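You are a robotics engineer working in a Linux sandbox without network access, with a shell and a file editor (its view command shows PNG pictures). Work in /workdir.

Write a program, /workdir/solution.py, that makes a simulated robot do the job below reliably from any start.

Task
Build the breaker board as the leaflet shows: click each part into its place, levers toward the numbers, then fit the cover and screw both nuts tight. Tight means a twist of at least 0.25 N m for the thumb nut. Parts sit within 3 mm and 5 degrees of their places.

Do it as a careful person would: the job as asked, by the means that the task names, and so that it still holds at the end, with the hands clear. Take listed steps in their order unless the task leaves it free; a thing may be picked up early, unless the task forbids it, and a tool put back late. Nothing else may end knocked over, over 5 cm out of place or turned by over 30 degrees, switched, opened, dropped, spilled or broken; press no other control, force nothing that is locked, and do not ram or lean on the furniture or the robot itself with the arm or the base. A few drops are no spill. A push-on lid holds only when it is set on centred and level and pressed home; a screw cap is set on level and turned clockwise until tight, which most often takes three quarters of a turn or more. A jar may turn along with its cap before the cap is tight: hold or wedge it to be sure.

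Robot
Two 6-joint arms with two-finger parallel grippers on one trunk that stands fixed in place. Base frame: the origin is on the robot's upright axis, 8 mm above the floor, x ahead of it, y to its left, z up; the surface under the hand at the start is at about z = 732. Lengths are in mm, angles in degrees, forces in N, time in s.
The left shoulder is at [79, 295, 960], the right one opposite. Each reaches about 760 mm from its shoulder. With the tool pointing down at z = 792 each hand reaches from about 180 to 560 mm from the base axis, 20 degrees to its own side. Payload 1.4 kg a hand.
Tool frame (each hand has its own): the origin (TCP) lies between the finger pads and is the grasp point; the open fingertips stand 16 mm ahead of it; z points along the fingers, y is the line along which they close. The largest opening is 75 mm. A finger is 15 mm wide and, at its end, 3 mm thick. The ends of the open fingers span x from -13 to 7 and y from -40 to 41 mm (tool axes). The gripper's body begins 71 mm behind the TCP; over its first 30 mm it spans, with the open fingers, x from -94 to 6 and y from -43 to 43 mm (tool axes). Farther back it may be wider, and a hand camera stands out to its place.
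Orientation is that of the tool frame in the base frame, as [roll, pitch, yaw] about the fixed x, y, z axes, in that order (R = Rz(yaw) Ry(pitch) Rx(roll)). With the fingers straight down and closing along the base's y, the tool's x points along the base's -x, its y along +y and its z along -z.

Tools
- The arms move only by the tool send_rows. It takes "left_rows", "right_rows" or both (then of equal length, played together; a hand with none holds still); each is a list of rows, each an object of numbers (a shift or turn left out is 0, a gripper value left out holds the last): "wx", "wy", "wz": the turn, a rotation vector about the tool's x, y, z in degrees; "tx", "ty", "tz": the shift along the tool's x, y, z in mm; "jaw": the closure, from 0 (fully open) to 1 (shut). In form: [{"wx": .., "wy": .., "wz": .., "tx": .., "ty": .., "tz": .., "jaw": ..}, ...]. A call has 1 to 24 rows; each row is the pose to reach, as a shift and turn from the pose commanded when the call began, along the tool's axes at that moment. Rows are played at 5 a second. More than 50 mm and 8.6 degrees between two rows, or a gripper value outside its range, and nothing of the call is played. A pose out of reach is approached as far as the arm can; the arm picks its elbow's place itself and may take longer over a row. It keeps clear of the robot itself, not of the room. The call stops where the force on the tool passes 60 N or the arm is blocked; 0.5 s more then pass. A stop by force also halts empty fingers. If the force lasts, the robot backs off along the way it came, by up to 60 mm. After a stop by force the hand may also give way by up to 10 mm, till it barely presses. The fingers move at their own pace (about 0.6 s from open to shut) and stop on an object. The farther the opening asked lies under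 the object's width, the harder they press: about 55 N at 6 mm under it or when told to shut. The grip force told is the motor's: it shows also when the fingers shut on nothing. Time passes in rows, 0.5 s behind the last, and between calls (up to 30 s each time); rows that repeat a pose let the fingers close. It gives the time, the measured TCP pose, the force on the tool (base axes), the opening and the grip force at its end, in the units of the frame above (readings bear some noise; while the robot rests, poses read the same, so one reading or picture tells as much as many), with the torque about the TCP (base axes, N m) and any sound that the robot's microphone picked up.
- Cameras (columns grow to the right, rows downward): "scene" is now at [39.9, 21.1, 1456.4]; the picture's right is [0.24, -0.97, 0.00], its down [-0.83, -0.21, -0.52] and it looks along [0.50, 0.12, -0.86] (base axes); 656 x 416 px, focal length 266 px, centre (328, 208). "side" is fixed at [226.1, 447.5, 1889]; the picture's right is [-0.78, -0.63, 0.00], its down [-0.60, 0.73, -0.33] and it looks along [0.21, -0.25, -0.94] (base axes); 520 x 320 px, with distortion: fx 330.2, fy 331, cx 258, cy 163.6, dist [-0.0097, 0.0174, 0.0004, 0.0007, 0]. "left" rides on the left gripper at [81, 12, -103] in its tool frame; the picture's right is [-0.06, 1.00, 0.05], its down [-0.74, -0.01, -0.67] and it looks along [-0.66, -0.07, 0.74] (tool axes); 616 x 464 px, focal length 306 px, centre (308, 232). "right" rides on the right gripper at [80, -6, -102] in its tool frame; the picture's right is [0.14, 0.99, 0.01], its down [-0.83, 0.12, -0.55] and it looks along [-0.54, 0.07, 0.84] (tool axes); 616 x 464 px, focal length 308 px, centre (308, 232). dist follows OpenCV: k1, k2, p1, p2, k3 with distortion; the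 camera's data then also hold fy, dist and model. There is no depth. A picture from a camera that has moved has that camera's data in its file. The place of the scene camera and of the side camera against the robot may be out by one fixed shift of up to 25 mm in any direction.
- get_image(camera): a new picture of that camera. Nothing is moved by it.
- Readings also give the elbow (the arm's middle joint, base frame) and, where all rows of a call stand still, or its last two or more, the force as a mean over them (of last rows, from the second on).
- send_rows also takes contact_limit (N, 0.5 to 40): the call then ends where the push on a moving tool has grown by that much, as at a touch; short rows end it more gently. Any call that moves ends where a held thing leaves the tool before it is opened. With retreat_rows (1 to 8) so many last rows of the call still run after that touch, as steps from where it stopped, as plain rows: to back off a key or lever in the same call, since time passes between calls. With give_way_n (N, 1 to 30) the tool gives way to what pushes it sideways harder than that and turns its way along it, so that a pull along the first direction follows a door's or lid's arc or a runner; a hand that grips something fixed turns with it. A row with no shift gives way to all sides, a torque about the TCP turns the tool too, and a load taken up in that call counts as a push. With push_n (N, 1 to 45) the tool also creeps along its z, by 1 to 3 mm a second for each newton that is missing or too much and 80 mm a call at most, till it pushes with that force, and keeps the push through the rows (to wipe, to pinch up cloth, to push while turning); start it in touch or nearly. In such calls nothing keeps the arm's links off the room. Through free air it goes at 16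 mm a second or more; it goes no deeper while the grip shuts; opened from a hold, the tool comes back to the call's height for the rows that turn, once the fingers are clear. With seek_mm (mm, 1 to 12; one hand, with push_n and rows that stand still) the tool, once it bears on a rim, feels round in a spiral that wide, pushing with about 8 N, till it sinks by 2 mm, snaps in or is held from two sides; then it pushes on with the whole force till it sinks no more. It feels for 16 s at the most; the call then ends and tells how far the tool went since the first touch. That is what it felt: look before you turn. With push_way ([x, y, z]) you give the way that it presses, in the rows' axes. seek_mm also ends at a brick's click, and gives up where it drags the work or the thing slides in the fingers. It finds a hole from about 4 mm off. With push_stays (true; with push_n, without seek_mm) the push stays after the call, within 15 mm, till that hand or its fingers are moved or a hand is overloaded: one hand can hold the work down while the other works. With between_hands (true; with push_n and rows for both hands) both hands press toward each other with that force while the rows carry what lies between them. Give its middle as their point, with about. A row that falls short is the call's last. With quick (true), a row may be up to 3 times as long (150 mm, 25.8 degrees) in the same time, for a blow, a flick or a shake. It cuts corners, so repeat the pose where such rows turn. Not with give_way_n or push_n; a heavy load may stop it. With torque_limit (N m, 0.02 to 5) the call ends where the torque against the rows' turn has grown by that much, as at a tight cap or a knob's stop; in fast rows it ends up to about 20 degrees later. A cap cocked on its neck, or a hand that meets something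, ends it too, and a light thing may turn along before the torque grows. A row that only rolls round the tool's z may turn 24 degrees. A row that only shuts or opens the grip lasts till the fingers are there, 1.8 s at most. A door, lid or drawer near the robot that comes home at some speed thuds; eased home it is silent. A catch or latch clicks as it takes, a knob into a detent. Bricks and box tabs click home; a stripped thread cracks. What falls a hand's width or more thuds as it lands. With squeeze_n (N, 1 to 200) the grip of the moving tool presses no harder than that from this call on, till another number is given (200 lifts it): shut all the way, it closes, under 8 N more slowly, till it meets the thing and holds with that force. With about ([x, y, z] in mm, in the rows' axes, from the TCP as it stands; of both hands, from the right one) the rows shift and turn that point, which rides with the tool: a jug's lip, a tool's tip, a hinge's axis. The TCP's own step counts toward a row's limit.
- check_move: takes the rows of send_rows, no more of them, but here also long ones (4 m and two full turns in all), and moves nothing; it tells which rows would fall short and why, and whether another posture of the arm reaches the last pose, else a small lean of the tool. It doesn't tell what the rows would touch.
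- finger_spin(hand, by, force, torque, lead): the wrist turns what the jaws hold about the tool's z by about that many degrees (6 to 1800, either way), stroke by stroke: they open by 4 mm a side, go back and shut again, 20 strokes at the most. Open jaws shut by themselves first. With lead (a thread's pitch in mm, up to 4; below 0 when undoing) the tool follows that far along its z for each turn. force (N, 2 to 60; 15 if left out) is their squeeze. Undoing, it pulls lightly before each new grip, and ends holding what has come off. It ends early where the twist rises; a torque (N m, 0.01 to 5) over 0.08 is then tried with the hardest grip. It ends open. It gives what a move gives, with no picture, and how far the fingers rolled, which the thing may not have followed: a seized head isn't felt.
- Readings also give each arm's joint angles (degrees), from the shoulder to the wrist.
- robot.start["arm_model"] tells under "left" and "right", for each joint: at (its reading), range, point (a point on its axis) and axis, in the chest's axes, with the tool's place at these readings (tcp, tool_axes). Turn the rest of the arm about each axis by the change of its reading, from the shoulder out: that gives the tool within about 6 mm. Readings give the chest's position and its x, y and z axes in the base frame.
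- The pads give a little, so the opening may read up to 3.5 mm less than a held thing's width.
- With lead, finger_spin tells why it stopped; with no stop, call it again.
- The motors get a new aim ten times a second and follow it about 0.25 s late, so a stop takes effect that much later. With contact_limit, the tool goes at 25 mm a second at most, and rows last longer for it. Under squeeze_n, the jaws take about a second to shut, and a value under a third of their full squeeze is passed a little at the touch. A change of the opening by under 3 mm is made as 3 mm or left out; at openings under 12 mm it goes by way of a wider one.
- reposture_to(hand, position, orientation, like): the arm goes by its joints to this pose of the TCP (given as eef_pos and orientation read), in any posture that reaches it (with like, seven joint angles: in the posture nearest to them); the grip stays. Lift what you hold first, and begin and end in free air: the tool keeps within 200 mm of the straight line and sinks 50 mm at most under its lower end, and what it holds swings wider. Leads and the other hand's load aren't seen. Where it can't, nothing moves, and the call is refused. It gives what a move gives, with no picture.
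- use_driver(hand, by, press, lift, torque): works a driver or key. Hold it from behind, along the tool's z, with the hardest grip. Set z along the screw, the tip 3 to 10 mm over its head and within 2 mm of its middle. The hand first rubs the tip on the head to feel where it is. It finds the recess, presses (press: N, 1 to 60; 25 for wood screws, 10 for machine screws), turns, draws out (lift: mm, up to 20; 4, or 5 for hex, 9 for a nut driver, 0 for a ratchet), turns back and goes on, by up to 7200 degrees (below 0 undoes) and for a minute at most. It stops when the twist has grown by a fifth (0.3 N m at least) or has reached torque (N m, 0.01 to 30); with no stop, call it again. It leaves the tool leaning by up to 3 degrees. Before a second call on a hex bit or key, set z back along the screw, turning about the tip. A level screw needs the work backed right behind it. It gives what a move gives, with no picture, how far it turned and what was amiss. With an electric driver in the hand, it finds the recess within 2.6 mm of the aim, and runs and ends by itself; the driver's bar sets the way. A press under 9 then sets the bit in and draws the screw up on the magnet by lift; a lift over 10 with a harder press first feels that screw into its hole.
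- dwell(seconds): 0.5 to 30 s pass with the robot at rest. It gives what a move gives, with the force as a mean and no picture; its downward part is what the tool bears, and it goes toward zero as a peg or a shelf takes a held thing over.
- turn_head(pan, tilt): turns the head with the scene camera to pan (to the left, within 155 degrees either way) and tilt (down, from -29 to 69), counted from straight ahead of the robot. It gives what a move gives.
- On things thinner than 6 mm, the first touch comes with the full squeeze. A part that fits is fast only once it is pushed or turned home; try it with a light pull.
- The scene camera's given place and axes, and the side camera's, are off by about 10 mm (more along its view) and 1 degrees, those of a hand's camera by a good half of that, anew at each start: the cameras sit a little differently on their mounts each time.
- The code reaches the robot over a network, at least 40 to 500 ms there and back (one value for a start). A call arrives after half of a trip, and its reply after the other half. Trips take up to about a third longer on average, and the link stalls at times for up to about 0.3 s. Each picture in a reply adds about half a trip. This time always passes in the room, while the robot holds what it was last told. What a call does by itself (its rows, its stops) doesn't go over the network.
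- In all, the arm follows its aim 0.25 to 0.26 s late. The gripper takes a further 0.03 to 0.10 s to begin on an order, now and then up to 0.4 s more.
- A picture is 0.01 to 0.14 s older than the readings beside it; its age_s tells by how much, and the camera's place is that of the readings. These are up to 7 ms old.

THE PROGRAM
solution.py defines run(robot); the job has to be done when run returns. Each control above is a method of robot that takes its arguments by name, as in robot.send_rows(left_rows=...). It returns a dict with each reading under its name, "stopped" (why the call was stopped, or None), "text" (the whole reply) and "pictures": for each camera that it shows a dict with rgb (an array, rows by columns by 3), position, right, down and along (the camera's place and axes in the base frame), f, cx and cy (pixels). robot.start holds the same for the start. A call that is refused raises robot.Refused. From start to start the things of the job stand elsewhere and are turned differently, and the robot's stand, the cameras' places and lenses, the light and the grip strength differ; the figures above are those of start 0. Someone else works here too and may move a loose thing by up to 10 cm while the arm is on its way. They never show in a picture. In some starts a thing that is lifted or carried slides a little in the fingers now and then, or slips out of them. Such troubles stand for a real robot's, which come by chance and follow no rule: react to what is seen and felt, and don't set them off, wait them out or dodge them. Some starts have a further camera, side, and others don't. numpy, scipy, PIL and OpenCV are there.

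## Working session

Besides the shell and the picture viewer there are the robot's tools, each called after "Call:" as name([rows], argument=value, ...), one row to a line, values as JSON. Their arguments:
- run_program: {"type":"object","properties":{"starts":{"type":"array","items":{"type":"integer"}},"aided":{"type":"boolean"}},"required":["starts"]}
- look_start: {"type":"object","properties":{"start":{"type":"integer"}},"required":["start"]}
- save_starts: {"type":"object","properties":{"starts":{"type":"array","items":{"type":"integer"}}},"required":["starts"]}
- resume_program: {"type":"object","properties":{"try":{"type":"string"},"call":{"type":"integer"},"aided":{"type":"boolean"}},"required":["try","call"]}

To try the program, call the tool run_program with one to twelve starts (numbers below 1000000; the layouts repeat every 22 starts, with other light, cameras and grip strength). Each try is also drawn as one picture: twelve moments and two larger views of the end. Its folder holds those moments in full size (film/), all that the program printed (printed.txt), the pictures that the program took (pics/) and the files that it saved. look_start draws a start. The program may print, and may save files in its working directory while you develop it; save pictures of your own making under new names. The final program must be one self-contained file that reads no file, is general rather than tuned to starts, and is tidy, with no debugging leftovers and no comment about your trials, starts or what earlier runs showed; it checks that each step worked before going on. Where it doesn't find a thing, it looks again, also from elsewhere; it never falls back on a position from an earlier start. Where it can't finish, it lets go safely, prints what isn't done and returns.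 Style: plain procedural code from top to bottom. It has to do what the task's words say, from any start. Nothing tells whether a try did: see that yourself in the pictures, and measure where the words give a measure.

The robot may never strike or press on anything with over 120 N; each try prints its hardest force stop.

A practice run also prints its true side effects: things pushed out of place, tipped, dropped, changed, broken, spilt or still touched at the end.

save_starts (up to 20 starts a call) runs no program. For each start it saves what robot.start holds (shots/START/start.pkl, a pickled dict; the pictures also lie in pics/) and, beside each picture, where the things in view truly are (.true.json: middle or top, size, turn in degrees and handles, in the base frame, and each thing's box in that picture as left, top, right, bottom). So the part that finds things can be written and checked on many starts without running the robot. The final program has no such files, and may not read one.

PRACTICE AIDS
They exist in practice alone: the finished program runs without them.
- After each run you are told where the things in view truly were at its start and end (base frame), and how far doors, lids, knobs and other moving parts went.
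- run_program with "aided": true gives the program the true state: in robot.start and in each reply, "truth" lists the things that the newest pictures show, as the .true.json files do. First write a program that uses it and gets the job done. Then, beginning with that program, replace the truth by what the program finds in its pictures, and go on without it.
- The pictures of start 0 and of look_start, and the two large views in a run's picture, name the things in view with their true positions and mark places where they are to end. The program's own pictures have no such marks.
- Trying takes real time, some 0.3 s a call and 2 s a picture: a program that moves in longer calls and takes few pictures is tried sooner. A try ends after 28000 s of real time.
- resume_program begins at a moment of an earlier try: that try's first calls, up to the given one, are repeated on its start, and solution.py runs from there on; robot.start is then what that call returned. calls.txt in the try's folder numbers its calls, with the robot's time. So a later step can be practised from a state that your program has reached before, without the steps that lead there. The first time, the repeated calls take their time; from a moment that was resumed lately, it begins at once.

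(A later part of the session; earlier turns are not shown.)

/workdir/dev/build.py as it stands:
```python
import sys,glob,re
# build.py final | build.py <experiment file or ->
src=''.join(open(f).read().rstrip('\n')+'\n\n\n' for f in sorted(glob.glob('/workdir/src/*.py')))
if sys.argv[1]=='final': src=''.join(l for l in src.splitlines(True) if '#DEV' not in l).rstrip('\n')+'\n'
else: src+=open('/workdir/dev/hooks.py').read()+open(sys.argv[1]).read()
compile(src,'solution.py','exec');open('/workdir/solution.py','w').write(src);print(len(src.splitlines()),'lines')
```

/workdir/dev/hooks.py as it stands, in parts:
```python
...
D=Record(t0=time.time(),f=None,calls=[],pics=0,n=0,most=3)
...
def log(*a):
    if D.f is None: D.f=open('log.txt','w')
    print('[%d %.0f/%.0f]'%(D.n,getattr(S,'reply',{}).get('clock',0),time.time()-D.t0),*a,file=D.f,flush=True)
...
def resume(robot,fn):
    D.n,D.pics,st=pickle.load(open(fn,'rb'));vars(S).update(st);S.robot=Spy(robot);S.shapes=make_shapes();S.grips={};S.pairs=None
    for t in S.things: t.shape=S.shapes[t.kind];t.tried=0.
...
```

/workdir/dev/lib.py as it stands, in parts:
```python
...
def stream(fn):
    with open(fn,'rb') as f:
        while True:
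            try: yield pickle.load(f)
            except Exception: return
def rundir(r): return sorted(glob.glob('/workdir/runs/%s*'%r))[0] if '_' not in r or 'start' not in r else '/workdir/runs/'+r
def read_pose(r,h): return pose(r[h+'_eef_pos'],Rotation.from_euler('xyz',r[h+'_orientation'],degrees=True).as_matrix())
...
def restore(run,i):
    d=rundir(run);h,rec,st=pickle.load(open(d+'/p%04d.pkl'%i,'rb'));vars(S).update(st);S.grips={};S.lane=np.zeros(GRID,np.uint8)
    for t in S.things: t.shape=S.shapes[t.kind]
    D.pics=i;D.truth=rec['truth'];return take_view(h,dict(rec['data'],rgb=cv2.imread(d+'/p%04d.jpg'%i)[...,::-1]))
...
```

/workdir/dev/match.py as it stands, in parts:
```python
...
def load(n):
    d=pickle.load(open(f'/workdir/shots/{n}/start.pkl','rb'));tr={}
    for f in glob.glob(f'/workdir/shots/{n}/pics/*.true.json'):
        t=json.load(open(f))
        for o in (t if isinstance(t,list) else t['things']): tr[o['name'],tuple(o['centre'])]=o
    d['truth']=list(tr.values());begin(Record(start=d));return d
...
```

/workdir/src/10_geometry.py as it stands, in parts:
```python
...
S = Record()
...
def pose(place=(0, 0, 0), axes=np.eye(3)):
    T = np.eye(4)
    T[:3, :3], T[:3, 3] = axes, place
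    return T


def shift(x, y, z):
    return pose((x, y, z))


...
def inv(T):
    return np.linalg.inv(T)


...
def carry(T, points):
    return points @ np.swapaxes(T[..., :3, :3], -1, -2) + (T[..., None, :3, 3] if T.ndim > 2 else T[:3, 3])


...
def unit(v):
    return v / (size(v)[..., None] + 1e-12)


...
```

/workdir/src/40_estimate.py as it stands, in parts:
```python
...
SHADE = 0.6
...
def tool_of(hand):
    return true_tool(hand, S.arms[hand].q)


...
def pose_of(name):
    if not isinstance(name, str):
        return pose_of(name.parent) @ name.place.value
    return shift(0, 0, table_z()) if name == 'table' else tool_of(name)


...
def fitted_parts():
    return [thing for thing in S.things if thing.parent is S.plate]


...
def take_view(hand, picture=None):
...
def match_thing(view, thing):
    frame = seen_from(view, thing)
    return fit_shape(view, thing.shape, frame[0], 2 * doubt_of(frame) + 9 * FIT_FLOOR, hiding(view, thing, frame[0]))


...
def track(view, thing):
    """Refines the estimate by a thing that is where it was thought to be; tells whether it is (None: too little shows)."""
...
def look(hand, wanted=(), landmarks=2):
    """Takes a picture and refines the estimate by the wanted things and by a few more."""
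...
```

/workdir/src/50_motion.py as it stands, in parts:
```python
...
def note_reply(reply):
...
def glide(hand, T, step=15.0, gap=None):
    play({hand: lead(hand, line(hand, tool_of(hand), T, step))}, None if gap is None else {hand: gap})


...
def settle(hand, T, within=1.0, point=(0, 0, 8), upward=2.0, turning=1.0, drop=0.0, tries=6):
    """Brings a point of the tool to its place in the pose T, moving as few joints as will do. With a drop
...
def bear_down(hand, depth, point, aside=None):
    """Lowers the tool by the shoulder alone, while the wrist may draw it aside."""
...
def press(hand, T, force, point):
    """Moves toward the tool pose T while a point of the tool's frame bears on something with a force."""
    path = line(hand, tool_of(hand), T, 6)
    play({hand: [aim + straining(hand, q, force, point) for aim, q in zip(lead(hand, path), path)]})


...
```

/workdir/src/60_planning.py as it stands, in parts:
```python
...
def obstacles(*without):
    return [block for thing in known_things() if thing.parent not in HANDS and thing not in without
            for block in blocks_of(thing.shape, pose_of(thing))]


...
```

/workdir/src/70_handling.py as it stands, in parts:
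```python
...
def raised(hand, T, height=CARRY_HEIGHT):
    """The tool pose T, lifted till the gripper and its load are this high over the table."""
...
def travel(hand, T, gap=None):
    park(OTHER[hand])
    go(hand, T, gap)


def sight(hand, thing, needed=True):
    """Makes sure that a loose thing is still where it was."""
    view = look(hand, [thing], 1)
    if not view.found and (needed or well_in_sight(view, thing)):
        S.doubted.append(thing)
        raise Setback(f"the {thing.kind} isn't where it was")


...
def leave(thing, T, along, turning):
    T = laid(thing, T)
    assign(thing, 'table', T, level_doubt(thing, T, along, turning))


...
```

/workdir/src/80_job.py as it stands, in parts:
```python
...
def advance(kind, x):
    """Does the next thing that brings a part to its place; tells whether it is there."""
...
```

View /workdir/v/a.png

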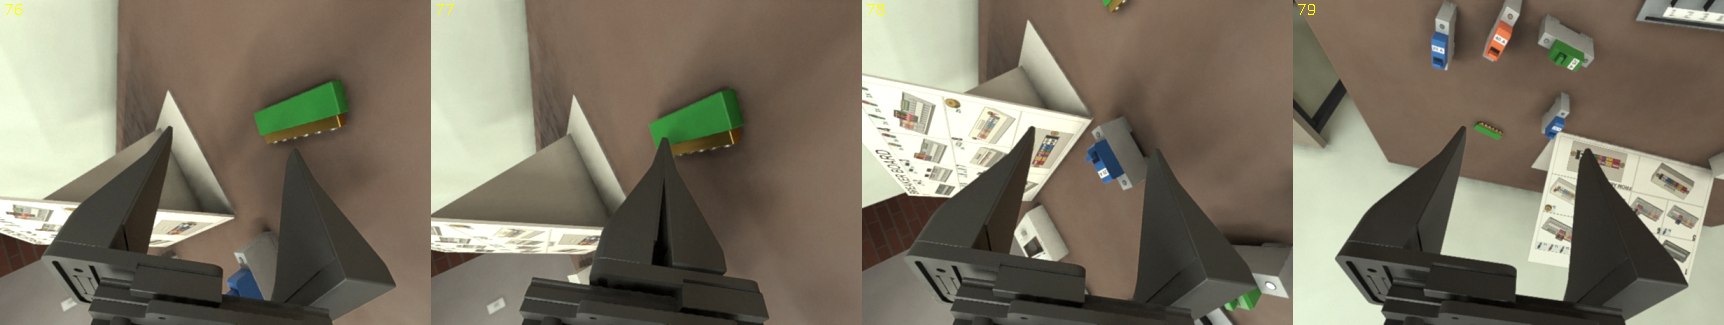

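```bash
cd /workdir && cat dev/plan.py dev/pl.sh; python3 - <<'E'
import json,glob,numpy as np
L=json.load(open('/workdir/dev/layouts.json'))
print(type(L), list(L)[:3] if isinstance(L,dict) else len(L))
t=L['0'] if isinstance(L,dict) else L[0]
print([x['name'] for x in t])
for i in range(22):
    t=L[str(i)] if isinstance(L,dict) else L[i]
    far=[(x['name'][-9:],int(min(np.hypot(x['centre'][0]-79,x['centre'][1]-s*295) for s in(1,-1))),[int(v) for v in x['centre'][:2]]) for x in t]
    print(i,[f for f in far if f[1]>610])
E
grep -n -i -e leaflet src/*
```

```text
exec(open('/workdir/dev/lib.py').read())
import json
L=json.load(open('/workdir/dev/layouts.json'))
def setup(n):
    d=pickle.load(open(f'/workdir/shots/{n}/start.pkl','rb'));d['truth']=L[str(n)];begin(Record(start=d))
    p=[t for t in d['truth'] if 'plate' in t['name']][0];S.scale=p['size'][0]/300;S.size.value[:]=S.scale;S.table.value[:]=p['foot_top_z'][0]
    from_truth();S.plate=the('plate');learn_ground()
def put(t,T): t.place.value=inv(pose_of('table'))@T
def tilt(t,p): return int(round(np.degrees(np.arccos(np.clip(-(pose_of(t)@grips_of(t).tools[p.grip])[2,2],-1,1)))))
def snap():
    im=np.full(GRID+(3,),60,np.uint8);im[S.ground>0]=(110,140,170);im[S.lane>0]//=2
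    for t in S.things:
        c=dict(red=(0,0,220),yellow=(0,220,230),purple=(200,0,150),orange=(0,130,255),green=(0,170,0),blue=(220,60,0),white=(255,255,255),black=(0,0,0),plate=(130,130,130),cover=(220,220,220),nut=(0,200,255))[MODULES[t.kind][0] if t.kind in MODULES else BARS.get(t.kind,t.kind)]
        fill(im,cells(outline(t)),c)
    return im.transpose(1,0,2)[::-1,::-1][60:270,40:410]
OUT=[];D.long=False;D.most=0
def log(*a):
    if a[0]=='PLAN' and not('!' in a[1] and int(a[1].split(':')[1].split()[0])<10): OUT.append(a[1])
def checkpoint(*a): pass
def rake(hand,t,hold,tip,way): put(t,pose(way)@pose_of(t))
def draw(t,grips,end):
    put(t,end)
    if t is S.plate: OUT.append('|PLATE %s %.0f %s|'%(end[:2,3],bearing(end[:3,0]),[x.kind for x in things_in(S.lane)] or ''));ims.append(snap())
def pick(hand,t,grip): t.parent,t.grip,t.place.value=hand,grip,inv(grips_of(t).tools[grip])
def put_down(hand,spot): t=load_of(hand);t.parent='table';put(t,spot)
def pass_over(giver,seats):
    t=load_of(giver);c,g,_=plan_passing(t,seats);OUT.append('(%.0f)'%c);pick(OTHER[giver],t,g)
def click_in(hand,seat): t=load_of(hand);t.parent,t.place.value=S.plate,seat
thread_on=click_in;tighten=lambda t:True;ims=[]
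def whole():
    try:
        S.drag=plan_drag();persist(bring_plate)
        for k,x in STEPS: persist(advance,k,x)
    except Setback as e: OUT.append('FAIL '+str(e));ims.append(snap())
if __name__=='__main__':
  for n in map(int,sys.argv[2:]):
    setup(n);t0=time.time();OUT.clear();whole();print('%d:'%n,' '.join(OUT),'%.0fs'%(time.time()-t0),flush=True)
  ims+=[ims[0]*0]*(-len(ims)%4);cv2.imwrite(sys.argv[1],np.vstack([np.hstack(ims[i:i+4]) for i in range(0,len(ims),4)]))
(python3 dev/plan.py v/a.png 0 1 2 3 4 5 6 7 8 9 10 & python3 dev/plan.py v/b.png 11 12 13 14 15 16 17 18 19 20 21; wait) 2>&1 | sort -n | cut -c1-420
<class 'dict'> ['0', '1', '2']
['blanking module', 'breaker board back plate', 'breaker board cover', 'earth bar', 'earth leakage unit', 'geyser circuit breaker', 'light circuit breaker', 'light circuit breaker', 'main switch', 'neutral bar', 'plug circuit breaker', 'plug circuit breaker', 'stove circuit breaker', 'surge arrester', 'thumb nut', 'thumb nut']
0 [('ard cover', 634, [671, 523]), ('t breaker', 661, [685, -30]), ('t breaker', 657, [733, -229]), ('thumb nut', 708, [748, -63])]
1 []
2 [('ard cover', 685, [724, 528]), ('t breaker', 632, [707, -219])]
3 []
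4 [('in switch', 616, [669, -117]), (' arrester', 631, [710, -307])]
5 [('ard cover', 673, [736, 441])]
6 [('ack plate', 617, [625, -6])]
7 []
8 [('kage unit', 666, [744, -253])]
9 [('ard cover', 733, [812, 286]), (' arrester', 611, [671, -449]), ('thumb nut', 681, [654, -661])]
10 [('ard cover', 622, [701, 321]), ('earth bar', 664, [738, -383])]
11 [('ard cover', 629, [689, 450])]
12 [(' arrester', 612, [687, -221])]
13 [(' arrester', 623, [676, -115])]
14 []
15 [('ard cover', 747, [824, 353]), ('in switch', 611, [675, -434])]
16 [('ard cover', 646, [718, 394])]
17 [('thumb nut', 667, [686, 18])]
18 [('ard cover', 653, [732, 274])]
19 [('thumb nut', 649, [665, -16])]
20 [('kage unit', 639, [692, -478])]
21 [('ard cover', 642, [696, 473])]
src/10_geometry.py:1:"""Builds the breaker board: bars, modules, cover and thumb nuts, in the leaflet's order.
src/90_begin.py:22:    """Works through the leaflet and strikes each finished step off the list."""
```

```bash
cd /workdir && python3 - <<'E'
import cv2,glob,numpy as np
ims=[]
for i in (9,10,15,20,0,17):
    im=cv2.imread(sorted(glob.glob(f'shots/{i}/pics/*scene.png'))[0]);cv2.putText(im,str(i),(5,20),0,.7,(0,255,255),2);ims.append(im[:300])
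cv2.imwrite('v/a.png',np.vstack([np.hstack(ims[:3]),np.hstack(ims[3:])]))
E
(python3 dev/plan.py /tmp/a.png 0 7 9 10 & python3 dev/plan.py /tmp/b.png 15 17 19; wait) | sort -n | cut -c1-420
```

```text
0: nut>l15:8 plur>l38:12 neul>l22:24 |PLATE [355.  50.] -80 | neul!l15:12 (8) earb!r8:17 (14) maiw>l30:12 earl>r45:12 gey >r60:17 ligb>r60:18 blan>l0:20 blan>l45:13 cov>l52:21 nut~r62:13 nut!r30:16 14s
7: blan>r23:24 neul>r0:22 earb~r24:4 earb>l8:24 |PLATE [330.   0.] -100 | neul!r15:17 (18) earb!l0:12 (13) maiw>l0:17 maiw>l45:10 earl>r30:13 gey >r7:10 plur>r30:11 blan>r30:14 cov>l52:27 cov!l0:11 nut!r23:16 nut>l45:25 nut!r8:10 15s
9: nut>r8:8 neul>l38:23 ligb>l38:12 earb>l22:18 |PLATE [355.   0.] -90 | neul!l8:10 (6) (4) maiw>l45:9 earl>r45:11 sura>r52:15 stob>r38:11 plur>r45:11 blan>l45:31 blan>l38:13 cov>l60:37 nut~r60:8 nut!r23:12 nut!r23:12 15s
10: neul>r0:23 nut>r23:8 |PLATE [380. -25.] 90 | neul!r0:12 (8) gey >r52:14 earb~r54:18 earb!r45:14 (3) maiw>l8:23 maiw>l30:15 earl>r8:24 earl>r38:13 plur>r52:13 blan>l38:24 blan>l45:11 cov>l52:22 cov!l30:11 16s
15: ligb>l8:9 nut>l15:10 neul>r0:20 |PLATE [330.  25.] -100 | (5) earb!r15:12 (11) maiw~r51:10 maiw>r30:30 maiw>r30:12 earl>l38:11 plur>r0:9 plur>r23:10 blan>l45:13 cov~l61:9 cov>l45:18 13s
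17: nut>r8:9 maiw>r0:35 |PLATE [355.  25.] -90 | neul!l15:17 (15) earb!r15:22 (19) maiw>r38:14 earl>l38:14 gey >r8:10 ligb>r45:11 blan>l38:29 blan>l45:13 cov>l30:18 nut~l59:9 nut!r23:17 nut>l45:22 19s
19: earb>l15:20 blan>l23:19 neul>r15:24 |PLATE [355.   0.] -90 | neul!r30:10 (5) earb!l8:10 (6) maiw>l30:12 earl>r38:26 earl>l45:11 sura>l30:10 gey >r38:15 ligb>r15:9 ligb>r38:11 cov>l52:19 nut~r54:8 nut!r30:16 17s
```

View /workdir/v/a.png

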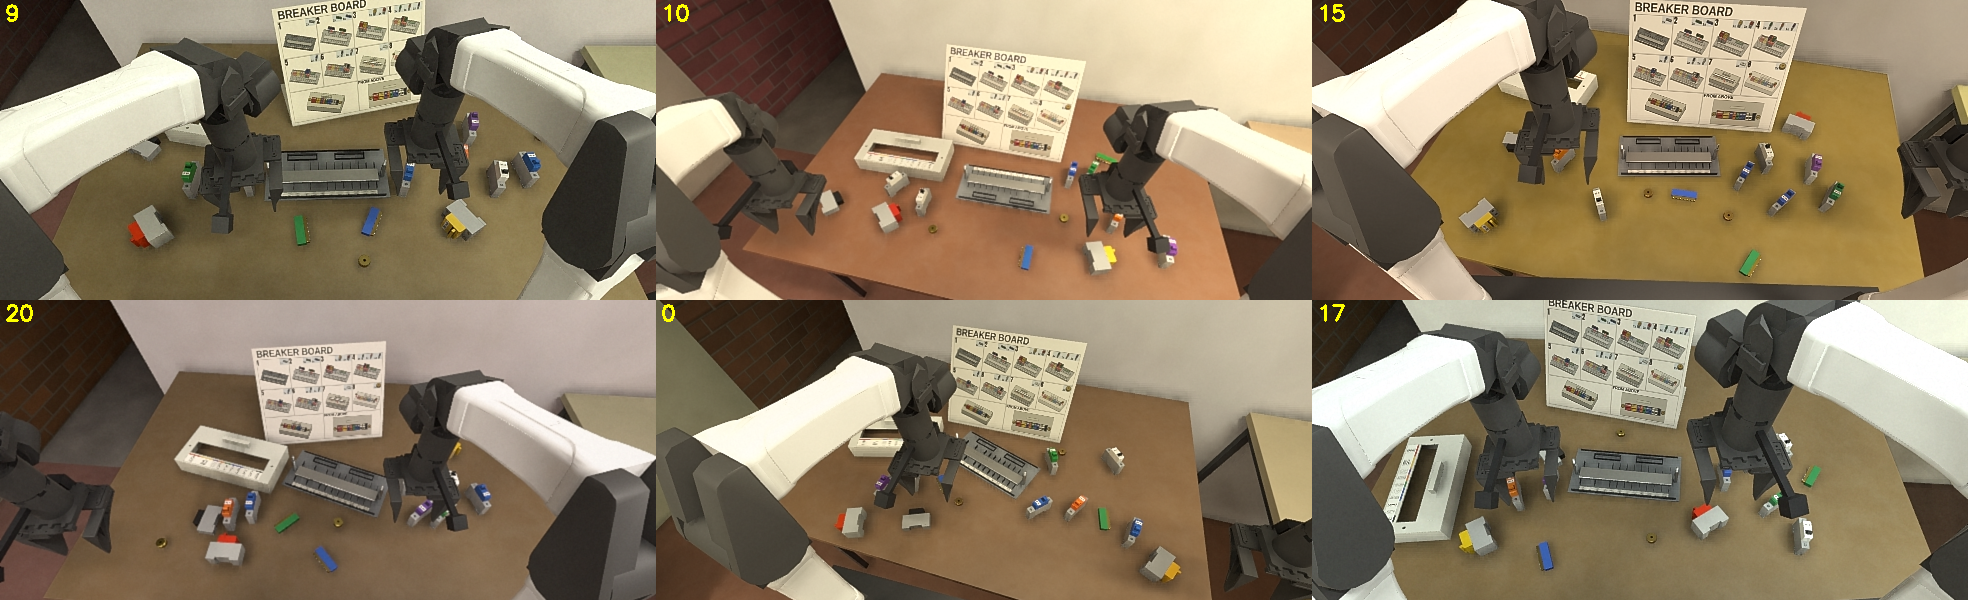

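```bash
cd /workdir && awk -F'[][ ]' '$2>=124 && $2<=137' runs/027_start29/log.txt | grep -e 'earth bar' -e PLAN | cut -c1-130; cat > /tmp/t.py <<'E'
exec(open('/workdir/dev/lib.py').read())
d=rundir('027_start29')
for c in stream(d+'/calls.pkl'):
    if 130<=c['n']<=136:
        r=c['reply'];T=read_pose(r,'right')
        print(c['n'],len(c['args'].get('right_rows',[])),carry(T,np.array([0,0,16.])),T[2,:3],r['right_wrist_force'])
last=None
for i in range(20,45):
    cam,rec,st=pickle.load(open(d+'/p%04d.pkl'%i,'rb'))
    x=[ (t['centre'],t['yaw'],t['tilt']) for t in rec['truth'] if 'earth bar' in t['name']]
    if x and x!=last: print(i,x);last=x
E
python3 /tmp/t.py; sed -n 95,164p src/10_geometry.py | grep -v '^$' | head -60
```

```text
[124 215/224] DRAG [330.    -0.   741.18] 13.004128106733265 ['earth bar']
[124 215/225] PLAN earb~r24:3 q[42 38 22 33 23 45] at[219 -21] to[ 61. -51.   0.]
[126 219/228]     fit 46 earth bar OK m0.84 n125 s0.5 [ 0.6 -0.5  0.1  0.   0.3  0. ]
[128 221/230]     fit 47 earth bar OK m0.85 n126 s0.7 [-0.3 -0.5 -0.6 -0.   0.3 -0. ]
[130 224/232]     fit 48 earth bar OK m0.79 n96 s0.9 [-0.8 -0.6 -0.4  0.   0.1  0.1]
[137 235/242]     fit 49 earth bar OK m0.83 n124 s0.2 [ 1.4 -0.6  0.3 -0.1  0.1  0. ]
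[137 235/242] DRAG [330.    -0.   741.18] 13.004128106733265 ['earth bar']
[137 235/243] PLAN earb>l15:24 q[-59  45   2  30  -9  38] at[281 -74] to[443 354]
131 3 [216.01  -1.74 771.51] [ 0.36  0.24 -0.9 ] [-5.3, -3.4, 1.8]
132 7 [210.35  -5.69 761.51] [ 0.39  0.22 -0.89] [-3.0, -2.7, 7.3]
133 3 [210.92  -5.61 761.88] [ 0.39  0.22 -0.89] [-1.6, -1.5, 4.4]
134 16 [276.74 -60.43 758.69] [ 0.37  0.21 -0.91] [-7.8, -0.6, 6.7]
135 6 [273.83 -60.44 800.97] [ 0.38  0.21 -0.9 ] [0.6, 0.4, -3.7]
136 5 [273.47 -61.59 859.38] [ 0.38  0.2  -0.9 ] [0.1, -1.0, -3.7]
20 [([219.0, -17.0, 749.0], 83.0, 90)]
def corners(low, high):
    return np.array([[x, y, z] for x in (low[0], high[0]) for y in (low[1], high[1]) for z in (low[2], high[2])], float)
# ---------------------------------------------------------------- arms
UPPER_ARM, FOREARM, WRIST, TOOL = 264.0, (245.0, 60.0), 74.0, (44.0, 0.0, 166.3)
FLANGE = rot(1, 90)
JOINT_AXES = (2, 1, 1, 1, 2, 0)
MASSES = ((1, 1.5, (0, 0, 132)), (2, 1.0, (122, 0, 55)), (3, 0.47, (50, 0, 50)), (4, 0.4, (0, 0, 0)), (5, 0.75, (70, 0, 0)))
SHOULDER = {hand: np.array([60.0, 300.0 * SIDE[hand], 960.0]) for hand in HANDS}
def links(hand, q):
    """Frames of the six joints and of the tool; q is swing, shoulder, elbow, pitch, yaw, roll."""
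    q = np.asarray(q, float)
    steps = ((SHOULDER[hand], 2), ((20, 0, 0), 1), ((0, 0, UPPER_ARM), 1),
             ((FOREARM[0], 0, FOREARM[1]), 1), ((WRIST, 0, 0), 2), ((0, 0, 0), 0))
    T, frames = np.eye(4), []
    for i, (place, axis) in enumerate(steps):
        T = T @ pose(place) @ rot(axis, q[..., i])
        frames.append(T)
    return frames + [T @ (FLANGE @ pose(TOOL))]
def forward(hand, q):
    return links(hand, q)[-1]
def inverse(hand, T):
    """Joint angles for tool poses; the arm is stretched where they are out of reach."""
    wrist = T[..., :3, 3] - T[..., :3, :3] @ np.array(TOOL) - SHOULDER[hand]
    swing = bearing(wrist)
    A = rot(2, -swing) @ T @ FLANGE.T
    pitch = np.arctan2(-A[..., 2, 0], A[..., 0, 0])
    x = size(wrist[..., :2]) - 20 - WRIST * np.cos(pitch)
    z = wrist[..., 2] + WRIST * np.sin(pitch)
    span, fore = np.hypot(x, z), np.hypot(*FOREARM)
    span = np.clip(span, 30, UPPER_ARM + fore - 0.01)
    shoulder = np.arctan2(x, z) - np.arccos((span ** 2 + UPPER_ARM ** 2 - fore ** 2) / (2 * span * UPPER_ARM))
    elbow = np.arccos((span ** 2 - UPPER_ARM ** 2 - fore ** 2) / (2 * UPPER_ARM * fore)) - np.arctan2(*FOREARM)
    rest = [shoulder, elbow, pitch - shoulder - elbow, np.arcsin(np.clip(A[..., 1, 0], -1, 1)),
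            np.arctan2(-A[..., 1, 2], A[..., 1, 1])]
    return np.stack([swing] + [np.degrees(angle) for angle in rest], -1)
def jacobian(hand, q):
    """The tool's twist for one degree of each joint."""
    frames = links(hand, q)
    back = inv(frames[-1])
    return np.stack([adjoint(back @ frames[i])[:, 3 + axis] for i, axis in enumerate(JOINT_AXES)], 1)
def weight_torques(hand, q):
    """About what the arm's own weight puts on each joint, in N m."""
    frames, torques = links(hand, q), np.zeros(6)
    for link, mass, centre in MASSES:
        place = carry(frames[link], np.array(centre))
        for i, axis in enumerate(JOINT_AXES[:link + 1]):
            lever = place - frames[i][:3, 3]
            torques[i] += 0.00981 * mass * (lever[0] * frames[i][1, axis] - lever[1] * frames[i][0, axis])
    return torques
def tool_down(place, heading=0.0, tilt=0.0):
    """A tool pose with the fingers down, then tilted toward the heading."""
    return pose(place) @ rot(2, heading) @ rot(1, 180 - tilt)
```

```bash
cd /workdir
cat > dev/e8.py <<'E'
def tr(hand,kind):
    take_view(hand);return [(t['centre'],t['yaw'],t['tilt']) for t in D.truth if kind in t['name']]
def rake(hand, thing, hold, tip, way):
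    def over(height):
        return shift(0, 0, height) @ pose_of(thing) @ hold
    travel(hand, raised(hand, over(0)), 75)
    sight(hand, thing, needed=False)
    glide(hand, over(55))
    sight(hand, thing)
    for force,back in ((5,0),(9,0),(5,5)):
        glide(hand, pose(-back*unit(way))@over(14), 8, 0)
        look(hand, [thing], 0)
        settle(hand, pose(-back*unit(way))@over(0), 2, tip, upward=5, turning=4, drop=12, tries=4)
        bear_down(hand, tool_of(hand)[2, 3] - over(0)[2, 3] + 6, tip)
        log('R landed',carry(inv(pose_of(thing))@tool_of(hand),tip),tool_of(hand)[2,:3],tip,tr(hand,'earth bar'));st(hand,'R')
        start=tool_of(hand)
        press(hand, tool_of(hand), (0, 0, -force), tip)
        log('R pressed',tr(hand,'earth bar'));st(hand,'R')
        for d in (4,8):
            press(hand, pose(d*unit(way))@start, 0.4*force * unit(way) - (0, 0, force), tip)
            log('R drawn',d,tr(hand,'earth bar'));st(hand,'R')
        leave(thing,pose(4*unit(way))@pose_of(thing),6,8)
        glide(hand, shift(0, 0, 45) @ tool_of(hand),15,40)
        look(hand,[thing],0);log('R lifted',tr(hand,'earth bar'))
def run(robot):
    resume(robot,'/workdir/runs/027_start32/cp247.pkl');note_reply(robot.start)
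    try: advance('earth bar',60.)
    except Exception: log(traceback.format_exc())
E
python3 dev/build.py dev/e8.py; sed -n 245,250p runs/027_start32/calls.txt | cut -c1-100
```

```text
2331 lines
245 451.0 s send_rows
246 451.3 s get_image
247 452.9 s send_rows
248 457.9 s send_rows
249 458.2 s get_image
250 460.7 s send_rows
```

Call:
resume_program(try="027_start32", call=247, aided=true)

```text
start 32: the program ran to its end; ended at 512 s after 47 calls; force stops 0; side effects: none; picture: runs/028_start32/film.png
truly, at the start (base frame, mm): breaker board back plate middle [591.0, -31.0, 769.0], turned 82.0 degrees; breaker board cover middle [701.0, 321.0, 767.0], turned -98.0 degrees; main switch middle [450.0, 315.0, 752.0], turned -53.0 degrees; earth leakage unit middle [354.0, -299.0, 752.0], turned -80.0 degrees; surge arrester middle [381.0, -473.0, 770.0], turned -99.0 degrees; stove circuit breaker middle [479.0, -358.0, 770.0], turned 65.0 degrees; geyser circuit breaker middle [653.0, -311.0, 770.0], turned -121.0 degrees; plug circuit breaker middle [643.0, -246.0, 770.0], turned 73.0 degrees; plug circuit breaker middle [505.0, -443.0, 770.0], turned 77.0 degrees; light circuit breaker middle [566.0, 321.0, 770.0], turned -126.0 degrees; light circuit breaker middle [503.0, 221.0, 770.0], turned 82.0 degrees; blanking module middle [497.0, 521.0, 742.0], turned -53.0 degrees; neutral bar middle [348.0, -94.0, 739.0], turned 168.0 degrees; earth bar middle [738.0, -383.0, 739.0], turned -120.0 degrees; thumb nut middle [417.0, 180.0, 741.0], turned -3.0 degrees; thumb nut middle [481.0, -212.0, 741.0], turned -35.0 degrees
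truly, at the end (base frame, mm): breaker board back plate middle [382.0, -28.0, 769.0], turned 90.0 degrees; breaker board cover middle [701.0, 321.0, 767.0], turned -98.0 degrees; main switch middle [450.0, 315.0, 752.0], turned -53.0 degrees; earth leakage unit middle [354.0, -299.0, 752.0], turned -80.0 degrees; surge arrester middle [381.0, -473.0, 770.0], turned -99.0 degrees; stove circuit breaker middle [479.0, -358.0, 770.0], turned 65.0 degrees; geyser circuit breaker middle [487.0, -264.0, 770.0], turned -20.0 degrees; plug circuit breaker middle [643.0, -246.0, 770.0], turned 73.0 degrees; plug circuit breaker middle [505.0, -443.0, 770.0], turned 77.0 degrees; light circuit breaker middle [566.0, 321.0, 770.0], turned -126.0 degrees; light circuit breaker middle [503.0, 221.0, 770.0], turned 82.0 degrees; blanking module middle [497.0, 521.0, 742.0], turned -53.0 degrees; neutral bar middle [332.0, -88.0, 753.0], turned 90.0 degrees; earth bar middle [712.0, -374.0, 747.0], turned -115.0 degrees; thumb nut middle [447.0, 422.0, 741.0], turned -162.0 degrees; thumb nut middle [398.0, -399.0, 741.0], turned -142.0 degrees
```

```bash
cd /workdir; grep -e ' R ' -e Error runs/028_start32/log.txt | cut -c1-200; sed -n '/def bar_solids/,/^$/p' src/25_parts.py
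```

```text
[256 470/384] R landed [-1.28  6.9  15.09] [-0.03 -0.75 -0.66] [ 7.   2.9 16. ] [([738.0, -383.0, 739.0], -120.0, 90)]
[256 470/384] R tip [ 739.1 -368.5   15. ] lag [-0.06  2.43 -0.41 -0.08  0.08 -0.04] F [-7.7  0.7  4.3] [0.05, 0.12, 0.0] gap 0.0 None
[258 472/386] R pressed [([738.0, -383.0, 739.0], -120.0, 90)]
[258 472/386] R tip [ 738.7 -368.4   14.4] lag [-0.06  2.32  1.06  5.24 -0.05  0.97] F [ 5.4 -0.8  2.8] [0.01, -0.06, 0.04] gap 0.0 None
[260 474/388] R drawn 4 [([738.0, -382.0, 740.0], -120.0, 94)]
[260 474/388] R tip [ 733.6 -366.1   14.2] lag [ 0.53  1.    1.71  6.2  -0.73  1.79] F [10.3 -2.3  2.2] [0.01, -0.04, 0.1] gap 0.0 None
[262 476/391] R drawn 8 [([736.0, -382.0, 740.0], -120.0, 104)]
[262 476/391] R tip [ 731.4 -365.2   14.2] lag [ 0.41  0.59  2.68  5.51 -0.97  1.97] F [10.  -2.8  0.8] [-0.05, 0.01, 0.08] gap 0.0 None
[265 478/395] R lifted [([739.0, -383.0, 739.0], -120.0, 90)]
[271 487/402] R landed [-0.87  5.11 15.13] [-0.02 -0.75 -0.66] [ 7.   2.9 16. ] [([739.0, -383.0, 739.0], -120.0, 90)]
[271 487/402] R tip [ 739.6 -371.5   13.2] lag [-0.01  2.34 -0.55 -0.04  0.06 -0.  ] F [-11.8   0.5   4.7] [-0.04, 0.04, -0.05] gap 0.0 None
[273 489/404] R pressed [([738.0, -383.0, 739.0], -120.0, 90)]
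[273 489/404] R tip [ 738.  -371.3   10.4] lag [-0.01  4.26  2.04  9.38 -0.16  1.87] F [ 5.4 -0.8  7.6] [-0.01, 0.0, 0.01] gap 0.0 None
[275 491/406] R drawn 4 [([738.0, -383.0, 740.0], -120.0, 95)]
[275 491/406] R tip [ 730.8 -369.     8.9] lag [ 0.77  3.26  3.16 10.95 -0.43  3.06] F [ 9.  -2.5  5.9] [-0.08, -0.08, 0.13] gap 0.0 None
[277 493/408] R drawn 8 [([736.0, -382.0, 740.0], -120.0, 104)]
[277 493/408] R tip [ 727.5 -367.6    8.9] lag [ 0.73  3.15  3.32 10.85 -0.69  1.66] F [ 8.6 -2.2  4.6] [0.09, -0.04, -0.01] gap 0.0 None
[280 496/413] R lifted [([725.0, -375.0, 747.0], -115.0, 180)]
[285 503/419] R landed [-3.11 17.17  5.16] [-0.01 -0.77 -0.64] [ 7.   2.9 16. ] [([726.0, -375.0, 748.0], -115.0, 175)]
[285 503/419] R tip [ 745.7 -373.    25.2] lag [-0.01  3.16 -0.89  1.58  0.06 -0.03] F [-10.    0.8   6. ] [0.09, 0.13, 0.04] gap 0.0 None
[287 505/421] R pressed [([726.0, -375.0, 748.0], -115.0, 175)]
[287 505/421] R tip [ 745.6 -373.    25.2] lag [-0.01  2.56  0.77  5.64 -0.02  1.04] F [1.5 0.6 3.2] [-0.01, -0.07, -0.05] gap 0.0 None
[289 507/423] R drawn 4 [([725.0, -375.0, 747.0], -115.0, 180)]
[289 507/423] R tip [ 743.2 -370.6   25.4] lag [ 0.53  0.64  2.7   5.89 -0.74  2.07] F [10.5 -2.1  1.4] [0.05, 0.08, 0.11] gap 0.0 None
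[291 508/427] R drawn 8 [([722.0, -374.0, 747.0], -115.0, 175)]
[291 508/427] R tip [ 739.2 -370.2   26. ] lag [ 0.28  0.8   2.41  6.12 -0.93  1.65] F [10.9 -2.2  1.6] [0.1, 0.02, 0.13] gap 0.0 None
[294 511/430] R lifted [([712.0, -374.0, 747.0], -115.0, 180)]
```

```bash
cd /workdir && cat > /tmp/t.py <<'E'
exec(open('/workdir/dev/lib.py').read())
for i in list(range(150,250,3)):
    v=restore('027_start29',i);v.table=np.multiply(v.table,[1,1,SHADE]);out=[]
    note_fit=lambda *a:None
    if not track(v,S.plate): continue
    for t in sorted(fitted_parts(),key=lambda t:t.place.value[0,3]):
        f=match_thing(v,t)
        if f is not None and f.count>=25: out.append('%s%s:%.2f/%d'%('**' if i>208 and abs(t.place.value[0,3]/S.scale-70)<3 else '',t.kind[:3],f.match,f.count))
    if out: print(i,v.hand[0],*out)
E
python3 /tmp/t.py
```

```text
150 r ear:0.76/76
153 r ear:0.80/132
162 r mai:0.55/75 ear:0.63/79 neu:0.59/102 sur:0.76/33 ear:0.63/131
165 r mai:0.54/75 ear:0.62/77 neu:0.58/118 sur:0.80/31 ear:0.69/149
171 r mai:0.72/141 ear:0.70/55 gey:0.82/83 ear:0.79/160
174 r ear:0.51/46 sur:0.73/68 sto:0.71/63 gey:0.82/59 ear:0.70/134
186 r neu:0.68/27 plu:0.86/161 ear:0.67/133
189 r mai:0.57/83 ear:0.65/73 neu:0.56/54 sur:0.68/53 sto:0.51/51 gey:0.83/30 ear:0.73/145
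195 l plu:0.80/83 ear:0.77/65
198 l sto:0.39/33 gey:0.70/88 plu:0.76/96 plu:0.82/91 ear:0.60/126
204 r gey:0.76/44 plu:0.80/67 plu:0.84/64 ear:0.75/91 lig:0.97/33
207 r plu:0.81/43 plu:0.87/57 ear:0.69/91 lig:0.79/34
210 r ear:0.70/43
216 r ear:0.57/41 sur:0.62/61 sto:0.66/63 gey:0.68/74 plu:0.82/72 plu:0.86/68 ear:0.70/139
219 r sto:0.59/54 gey:0.70/60 plu:0.82/69 plu:0.83/67 ear:0.68/131 **lig:0.15/38
228 r ear:0.74/88 lig:0.89/79
240 r mai:0.67/124 ear:0.72/68 ear:0.70/99 lig:0.86/132
243 r sur:0.61/40 sto:0.58/49 gey:0.75/52 plu:0.87/55 plu:0.92/51 ear:0.72/97 **lig:0.16/29 lig:0.94/39
```

```bash
cd /workdir && cat src/20_shapes.py | grep -v '^$' && sed -n 37,73p src/25_parts.py && sed -n '/^def learn_fit/,/^$/p;/^def assign/,/^$/p;/^def level_doubt/,/^$/p' src/40_estimate.py; grep -n 'FIT_FLOOR =' src/*; cat dev/sub.py
```

```text
# ---------------------------------------------------------------- shapes
PAINTS = ('table', 'grey', 'white', 'slate', 'steel', 'black', 'brass', 'brass top', 'hole',
          'red', 'orange', 'yellow', 'green', 'blue', 'purple')
ROUND = -1
def solid_edges(index, low, high, bevel, spacing):
    """Rows of: place, direction, the two faces' normals, rounding and solid, along each edge."""
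    rows, axes = [], np.eye(3)
    flat = high[2] - low[2] < 0.3
    if bevel == ROUND:
        middle, radius = (low + high) / 2, (high[0] - low[0]) / 2
        for angle in np.linspace(0, 2 * np.pi, 24 if radius > 8 else 12 if radius > 3 else 6, endpoint=False):
            out = np.array([np.cos(angle), np.sin(angle), 0])
            for z, up in ((high[2], 1), (low[2], -1))[:1 if flat else 2]:
                rows.append(np.r_[middle[:2] + radius * out[:2], z, np.cross(axes[2], out), out, up * axes[2], 0, index])
        for z in np.arange(low[2] + 2, high[2] - 1, 2.5):
            for way in (1, -1):
                rows.append(np.r_[middle[:2], z, way * axes[2], np.zeros(6), radius, index])
        return rows
    for k in range(3):
        i, j = (k + 1) % 3, (k + 2) % 3
        length = high[k] - low[k] - (0, 2, 1)[k] * bevel
        count = 0 if length < 2.9 else int(np.ceil(min(length / spacing, 7.1 * np.sqrt(length) / spacing) - 0.013))
        for a, b in ((-1, -1), (-1, 1), (1, -1), (1, 1)):
            if flat and (a * axes[i] + b * axes[j])[2] < 0:
                continue
            radius = bevel if k == 0 and b > 0 else 0
            for n in range(count):
                place = np.zeros(3)
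                place[k] = low[k] + (k == 1) * bevel + length * (n + 0.5) / count
                place[i] = high[i] - radius if a > 0 else low[i] + radius
                place[j] = high[j] - radius if b > 0 else low[j] + radius
                rows.append(np.r_[place, axes[k], a * axes[i], b * axes[j], radius, index])
    return rows
def make_shape(solids, spacing=3.0):
    """A solid is (paint, x0, x1, y0, y1, z0, z1, r): a box whose top edges along x are rounded by r,
    or an upright cylinder where r is ROUND."""
    numbers = np.array([solid[1:] for solid in solids], float)
    ends = np.sort(numbers[:, :6].reshape(-1, 3, 2))
    low, high, bevel = ends[..., 0], ends[..., 1], numbers[:, 6]
    edges = np.array([row for i in range(len(solids)) for row in solid_edges(i, low[i], high[i], bevel[i], spacing)])
    hulls = [edges[(edges[:, 13] == i) & (edges[:, 12] == 0), :3] if bevel[i] == ROUND else corners(low[i], high[i])
             for i in range(len(solids))]
    least, most = np.minimum(low.min(0), 0), high.max(0)
    return Record(solids=solids, low=low, high=high, round=np.flatnonzero(bevel == ROUND), edges=edges, hulls=hulls,
                  paint=np.array([PAINTS.index(solid[0]) for solid in solids]),
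                  box=corners(least, most), middle=(least + most) / 2)
def cast(shape, eye, rays):
    """First hits of rays in the shape's frame: distance in ray lengths, solid (-1: none) and face."""
    rays = np.where(np.abs(rays) < 1e-9, 1e-9, rays)
    near, far = [], []
    for k in range(3):
        a = (shape.low[:, k] - eye[k]) / rays[:, k, None]
        b = (shape.high[:, k] - eye[k]) / rays[:, k, None]
        near.append(np.minimum(a, b))
        far.append(np.maximum(a, b))
    for i in shape.round:
        start = eye[:2] - (shape.low[i, :2] + shape.high[i, :2]) / 2
        a, b = (rays[:, :2] ** 2).sum(1), rays[:, :2] @ start
        root = b * b - a * (start @ start - (shape.high[i, 0] - shape.low[i, 0]) ** 2 / 4)
        root = np.sign(root) * np.sqrt(np.abs(root))
        near[0][:, i] = near[1][:, i] = (-b - root) / a
        far[0][:, i] = far[1][:, i] = (-b + root) / a
    enter = np.maximum(np.maximum(near[0], near[1]), near[2])
    enter[(enter > np.minimum(np.minimum(far[0], far[1]), far[2])) | (enter < 0)] = 1e6
    solid, each = enter.argmin(1), np.arange(len(rays))
    distance = enter[each, solid]
    return distance, np.where(distance < 1e6, solid, -1), np.argmax([n[each, solid] for n in near], 0)
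                           ('black', x + j * (35.5 + out), x + j * 38.3, y - 9.3, y + 9.3, low, high, 0)]
    return solids


def module_solids(paint, w):
    solids = [('grey', -w, w, -40, 40, 6.2, 44, 0), ('grey', -w, w, -40, -18, 0, 6.2, 0), ('grey', -w, w, 18, 40, 0, 6.2, 0),
              (paint, -w - 0.15, w + 0.15, -22.5, 22.5, 44, NOSE_TOP, 3.4)]
    if paint != 'black':
        solids += [('black' if paint == 'white' else paint, 3.3 - w, w - 3.3, -13.8, -8.1, NOSE_TOP, 73, 1),
                   ('black', 2 - w, w - 2, -15, -3, NOSE_TOP, NOSE_TOP + 0.1, 0),
                   ('white', 0.5 - w, w - 0.5, 6.8, 15.3, NOSE_TOP, NOSE_TOP + 0.1, 0)]
    return solids


def cover_solids():
    top, under, near, far = COVER_TOP, COVER_TOP - 2.7, RAIL_Y - 23.6, RAIL_Y + 23.6
    solids = [('white', -150, 150, far, 75, under, top, 0), ('white', -150, 150, -75, near, under, top, 0),
              ('white', -44, 44, 30.5, 43.2, top, 68, 1.5)]
    for k in (-1, 1):
        solids += [('white', 120.9 * k, 150 * k, near, far, under, top, 0), ('white', -150, 150, 72 * k, 75 * k, 0, under, 0),
                   ('white', 147 * k, 150 * k, -72, 72, 0, under, 0),
                   ('black', k * STUD_X - 3.7, k * STUD_X + 3.7, RAIL_Y - 3.7, RAIL_Y + 3.7, top, top + 0.1, ROUND)]
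    for paint, first, last in (('red', 1, 2), ('yellow', 3, 4), ('purple', 5, 5), ('orange', 6, 6), ('green', 7, 7),
                               ('blue', 8, 8), ('blue', 9, 9), ('black', 12, 12)):
        solids.append((paint, 20 * first - 139.2, 20 * last - 120.8, -44.2, -40, top, top + 0.1, 0))
    return solids


def make_shapes():
    shapes = {kind: make_shape(module_solids(*look)) for kind, look in MODULES.items()}
    for kind, paint in BARS.items():
        shapes[kind] = make_shape([(paint, -35, 35, -5.7, 5.7, 0, 19.8, 0), ('brass', -32.1, 32.1, -3.6, 3.6, 19.8, BAR_TOP, 0)]
                                  + [('steel', x - 2.6, x + 2.6, -2.6, 2.6, 28.5, 28.6, ROUND) for x in range(-25, 26, 10)], 2.5)
    shapes['plate'], shapes['cover'] = make_shape(plate_solids(), 5.0), make_shape(cover_solids(), 4.0)
    shapes['nut'] = make_shape([(paint, -r, r, -r, r, low, high, ROUND) for paint, r, low, high in (
        ('brass', 13.2, 4, 13.4), ('brass top', 11.6, 14.8, 14.9), ('hole', 3.3, 14.9, NUT_TOP), ('brass', 8, 0, 4))])
    return shapes
def learn_fit(frame, fit, trust=1.0):
    learn(frame[1], trust * fit.H, trust * (fit.H @ twist(inv(frame[0]) @ fit.T) + fit.g), FIT_FLOOR)

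def level_doubt(thing, T, along, turning, upward=0.05, tipping=0.05):
    """Doubt about a thing at the pose T that lies mostly in the level."""
    return spread(pose(thing.shape.middle * S.scale, T[:3, :3].T), [along, along, upward, tipping, tipping, turning])

def assign(thing, parent, T, doubt):
    """Starts a thing's estimate anew, at the pose T on its parent."""
    thing.parent, thing.place.value = parent, T
    fade(thing.place, 0)
    add_doubt(thing.place, doubt)

src/40_estimate.py:6:FIT_FLOOR = np.diag([0.15, 0.15, 0.15, 0.06, 0.06, 0.06]) ** 2
import glob
def sub(p,a,b):
    p=glob.glob('/workdir/src/%s*'%p)[0] if '/' not in p else '/workdir/'+p;s=open(p).read();assert s.count(a)==1,(p,a,s.count(a));open(p,'w').write(s.replace(a,b))
def redef(p,name,new):
    import re
    p=glob.glob('/workdir/src/%s*'%p)[0];s=open(p).read();m=re.search(r'^def %s\(.*?(?=^\S|\Z)'%name,s,re.S|re.M);assert m,name
    open(p,'w').write((s[:m.start()]+(new.strip('\n')+'\n\n\n' if new else '')+s[m.end():]).rstrip('\n')+'\n')
```

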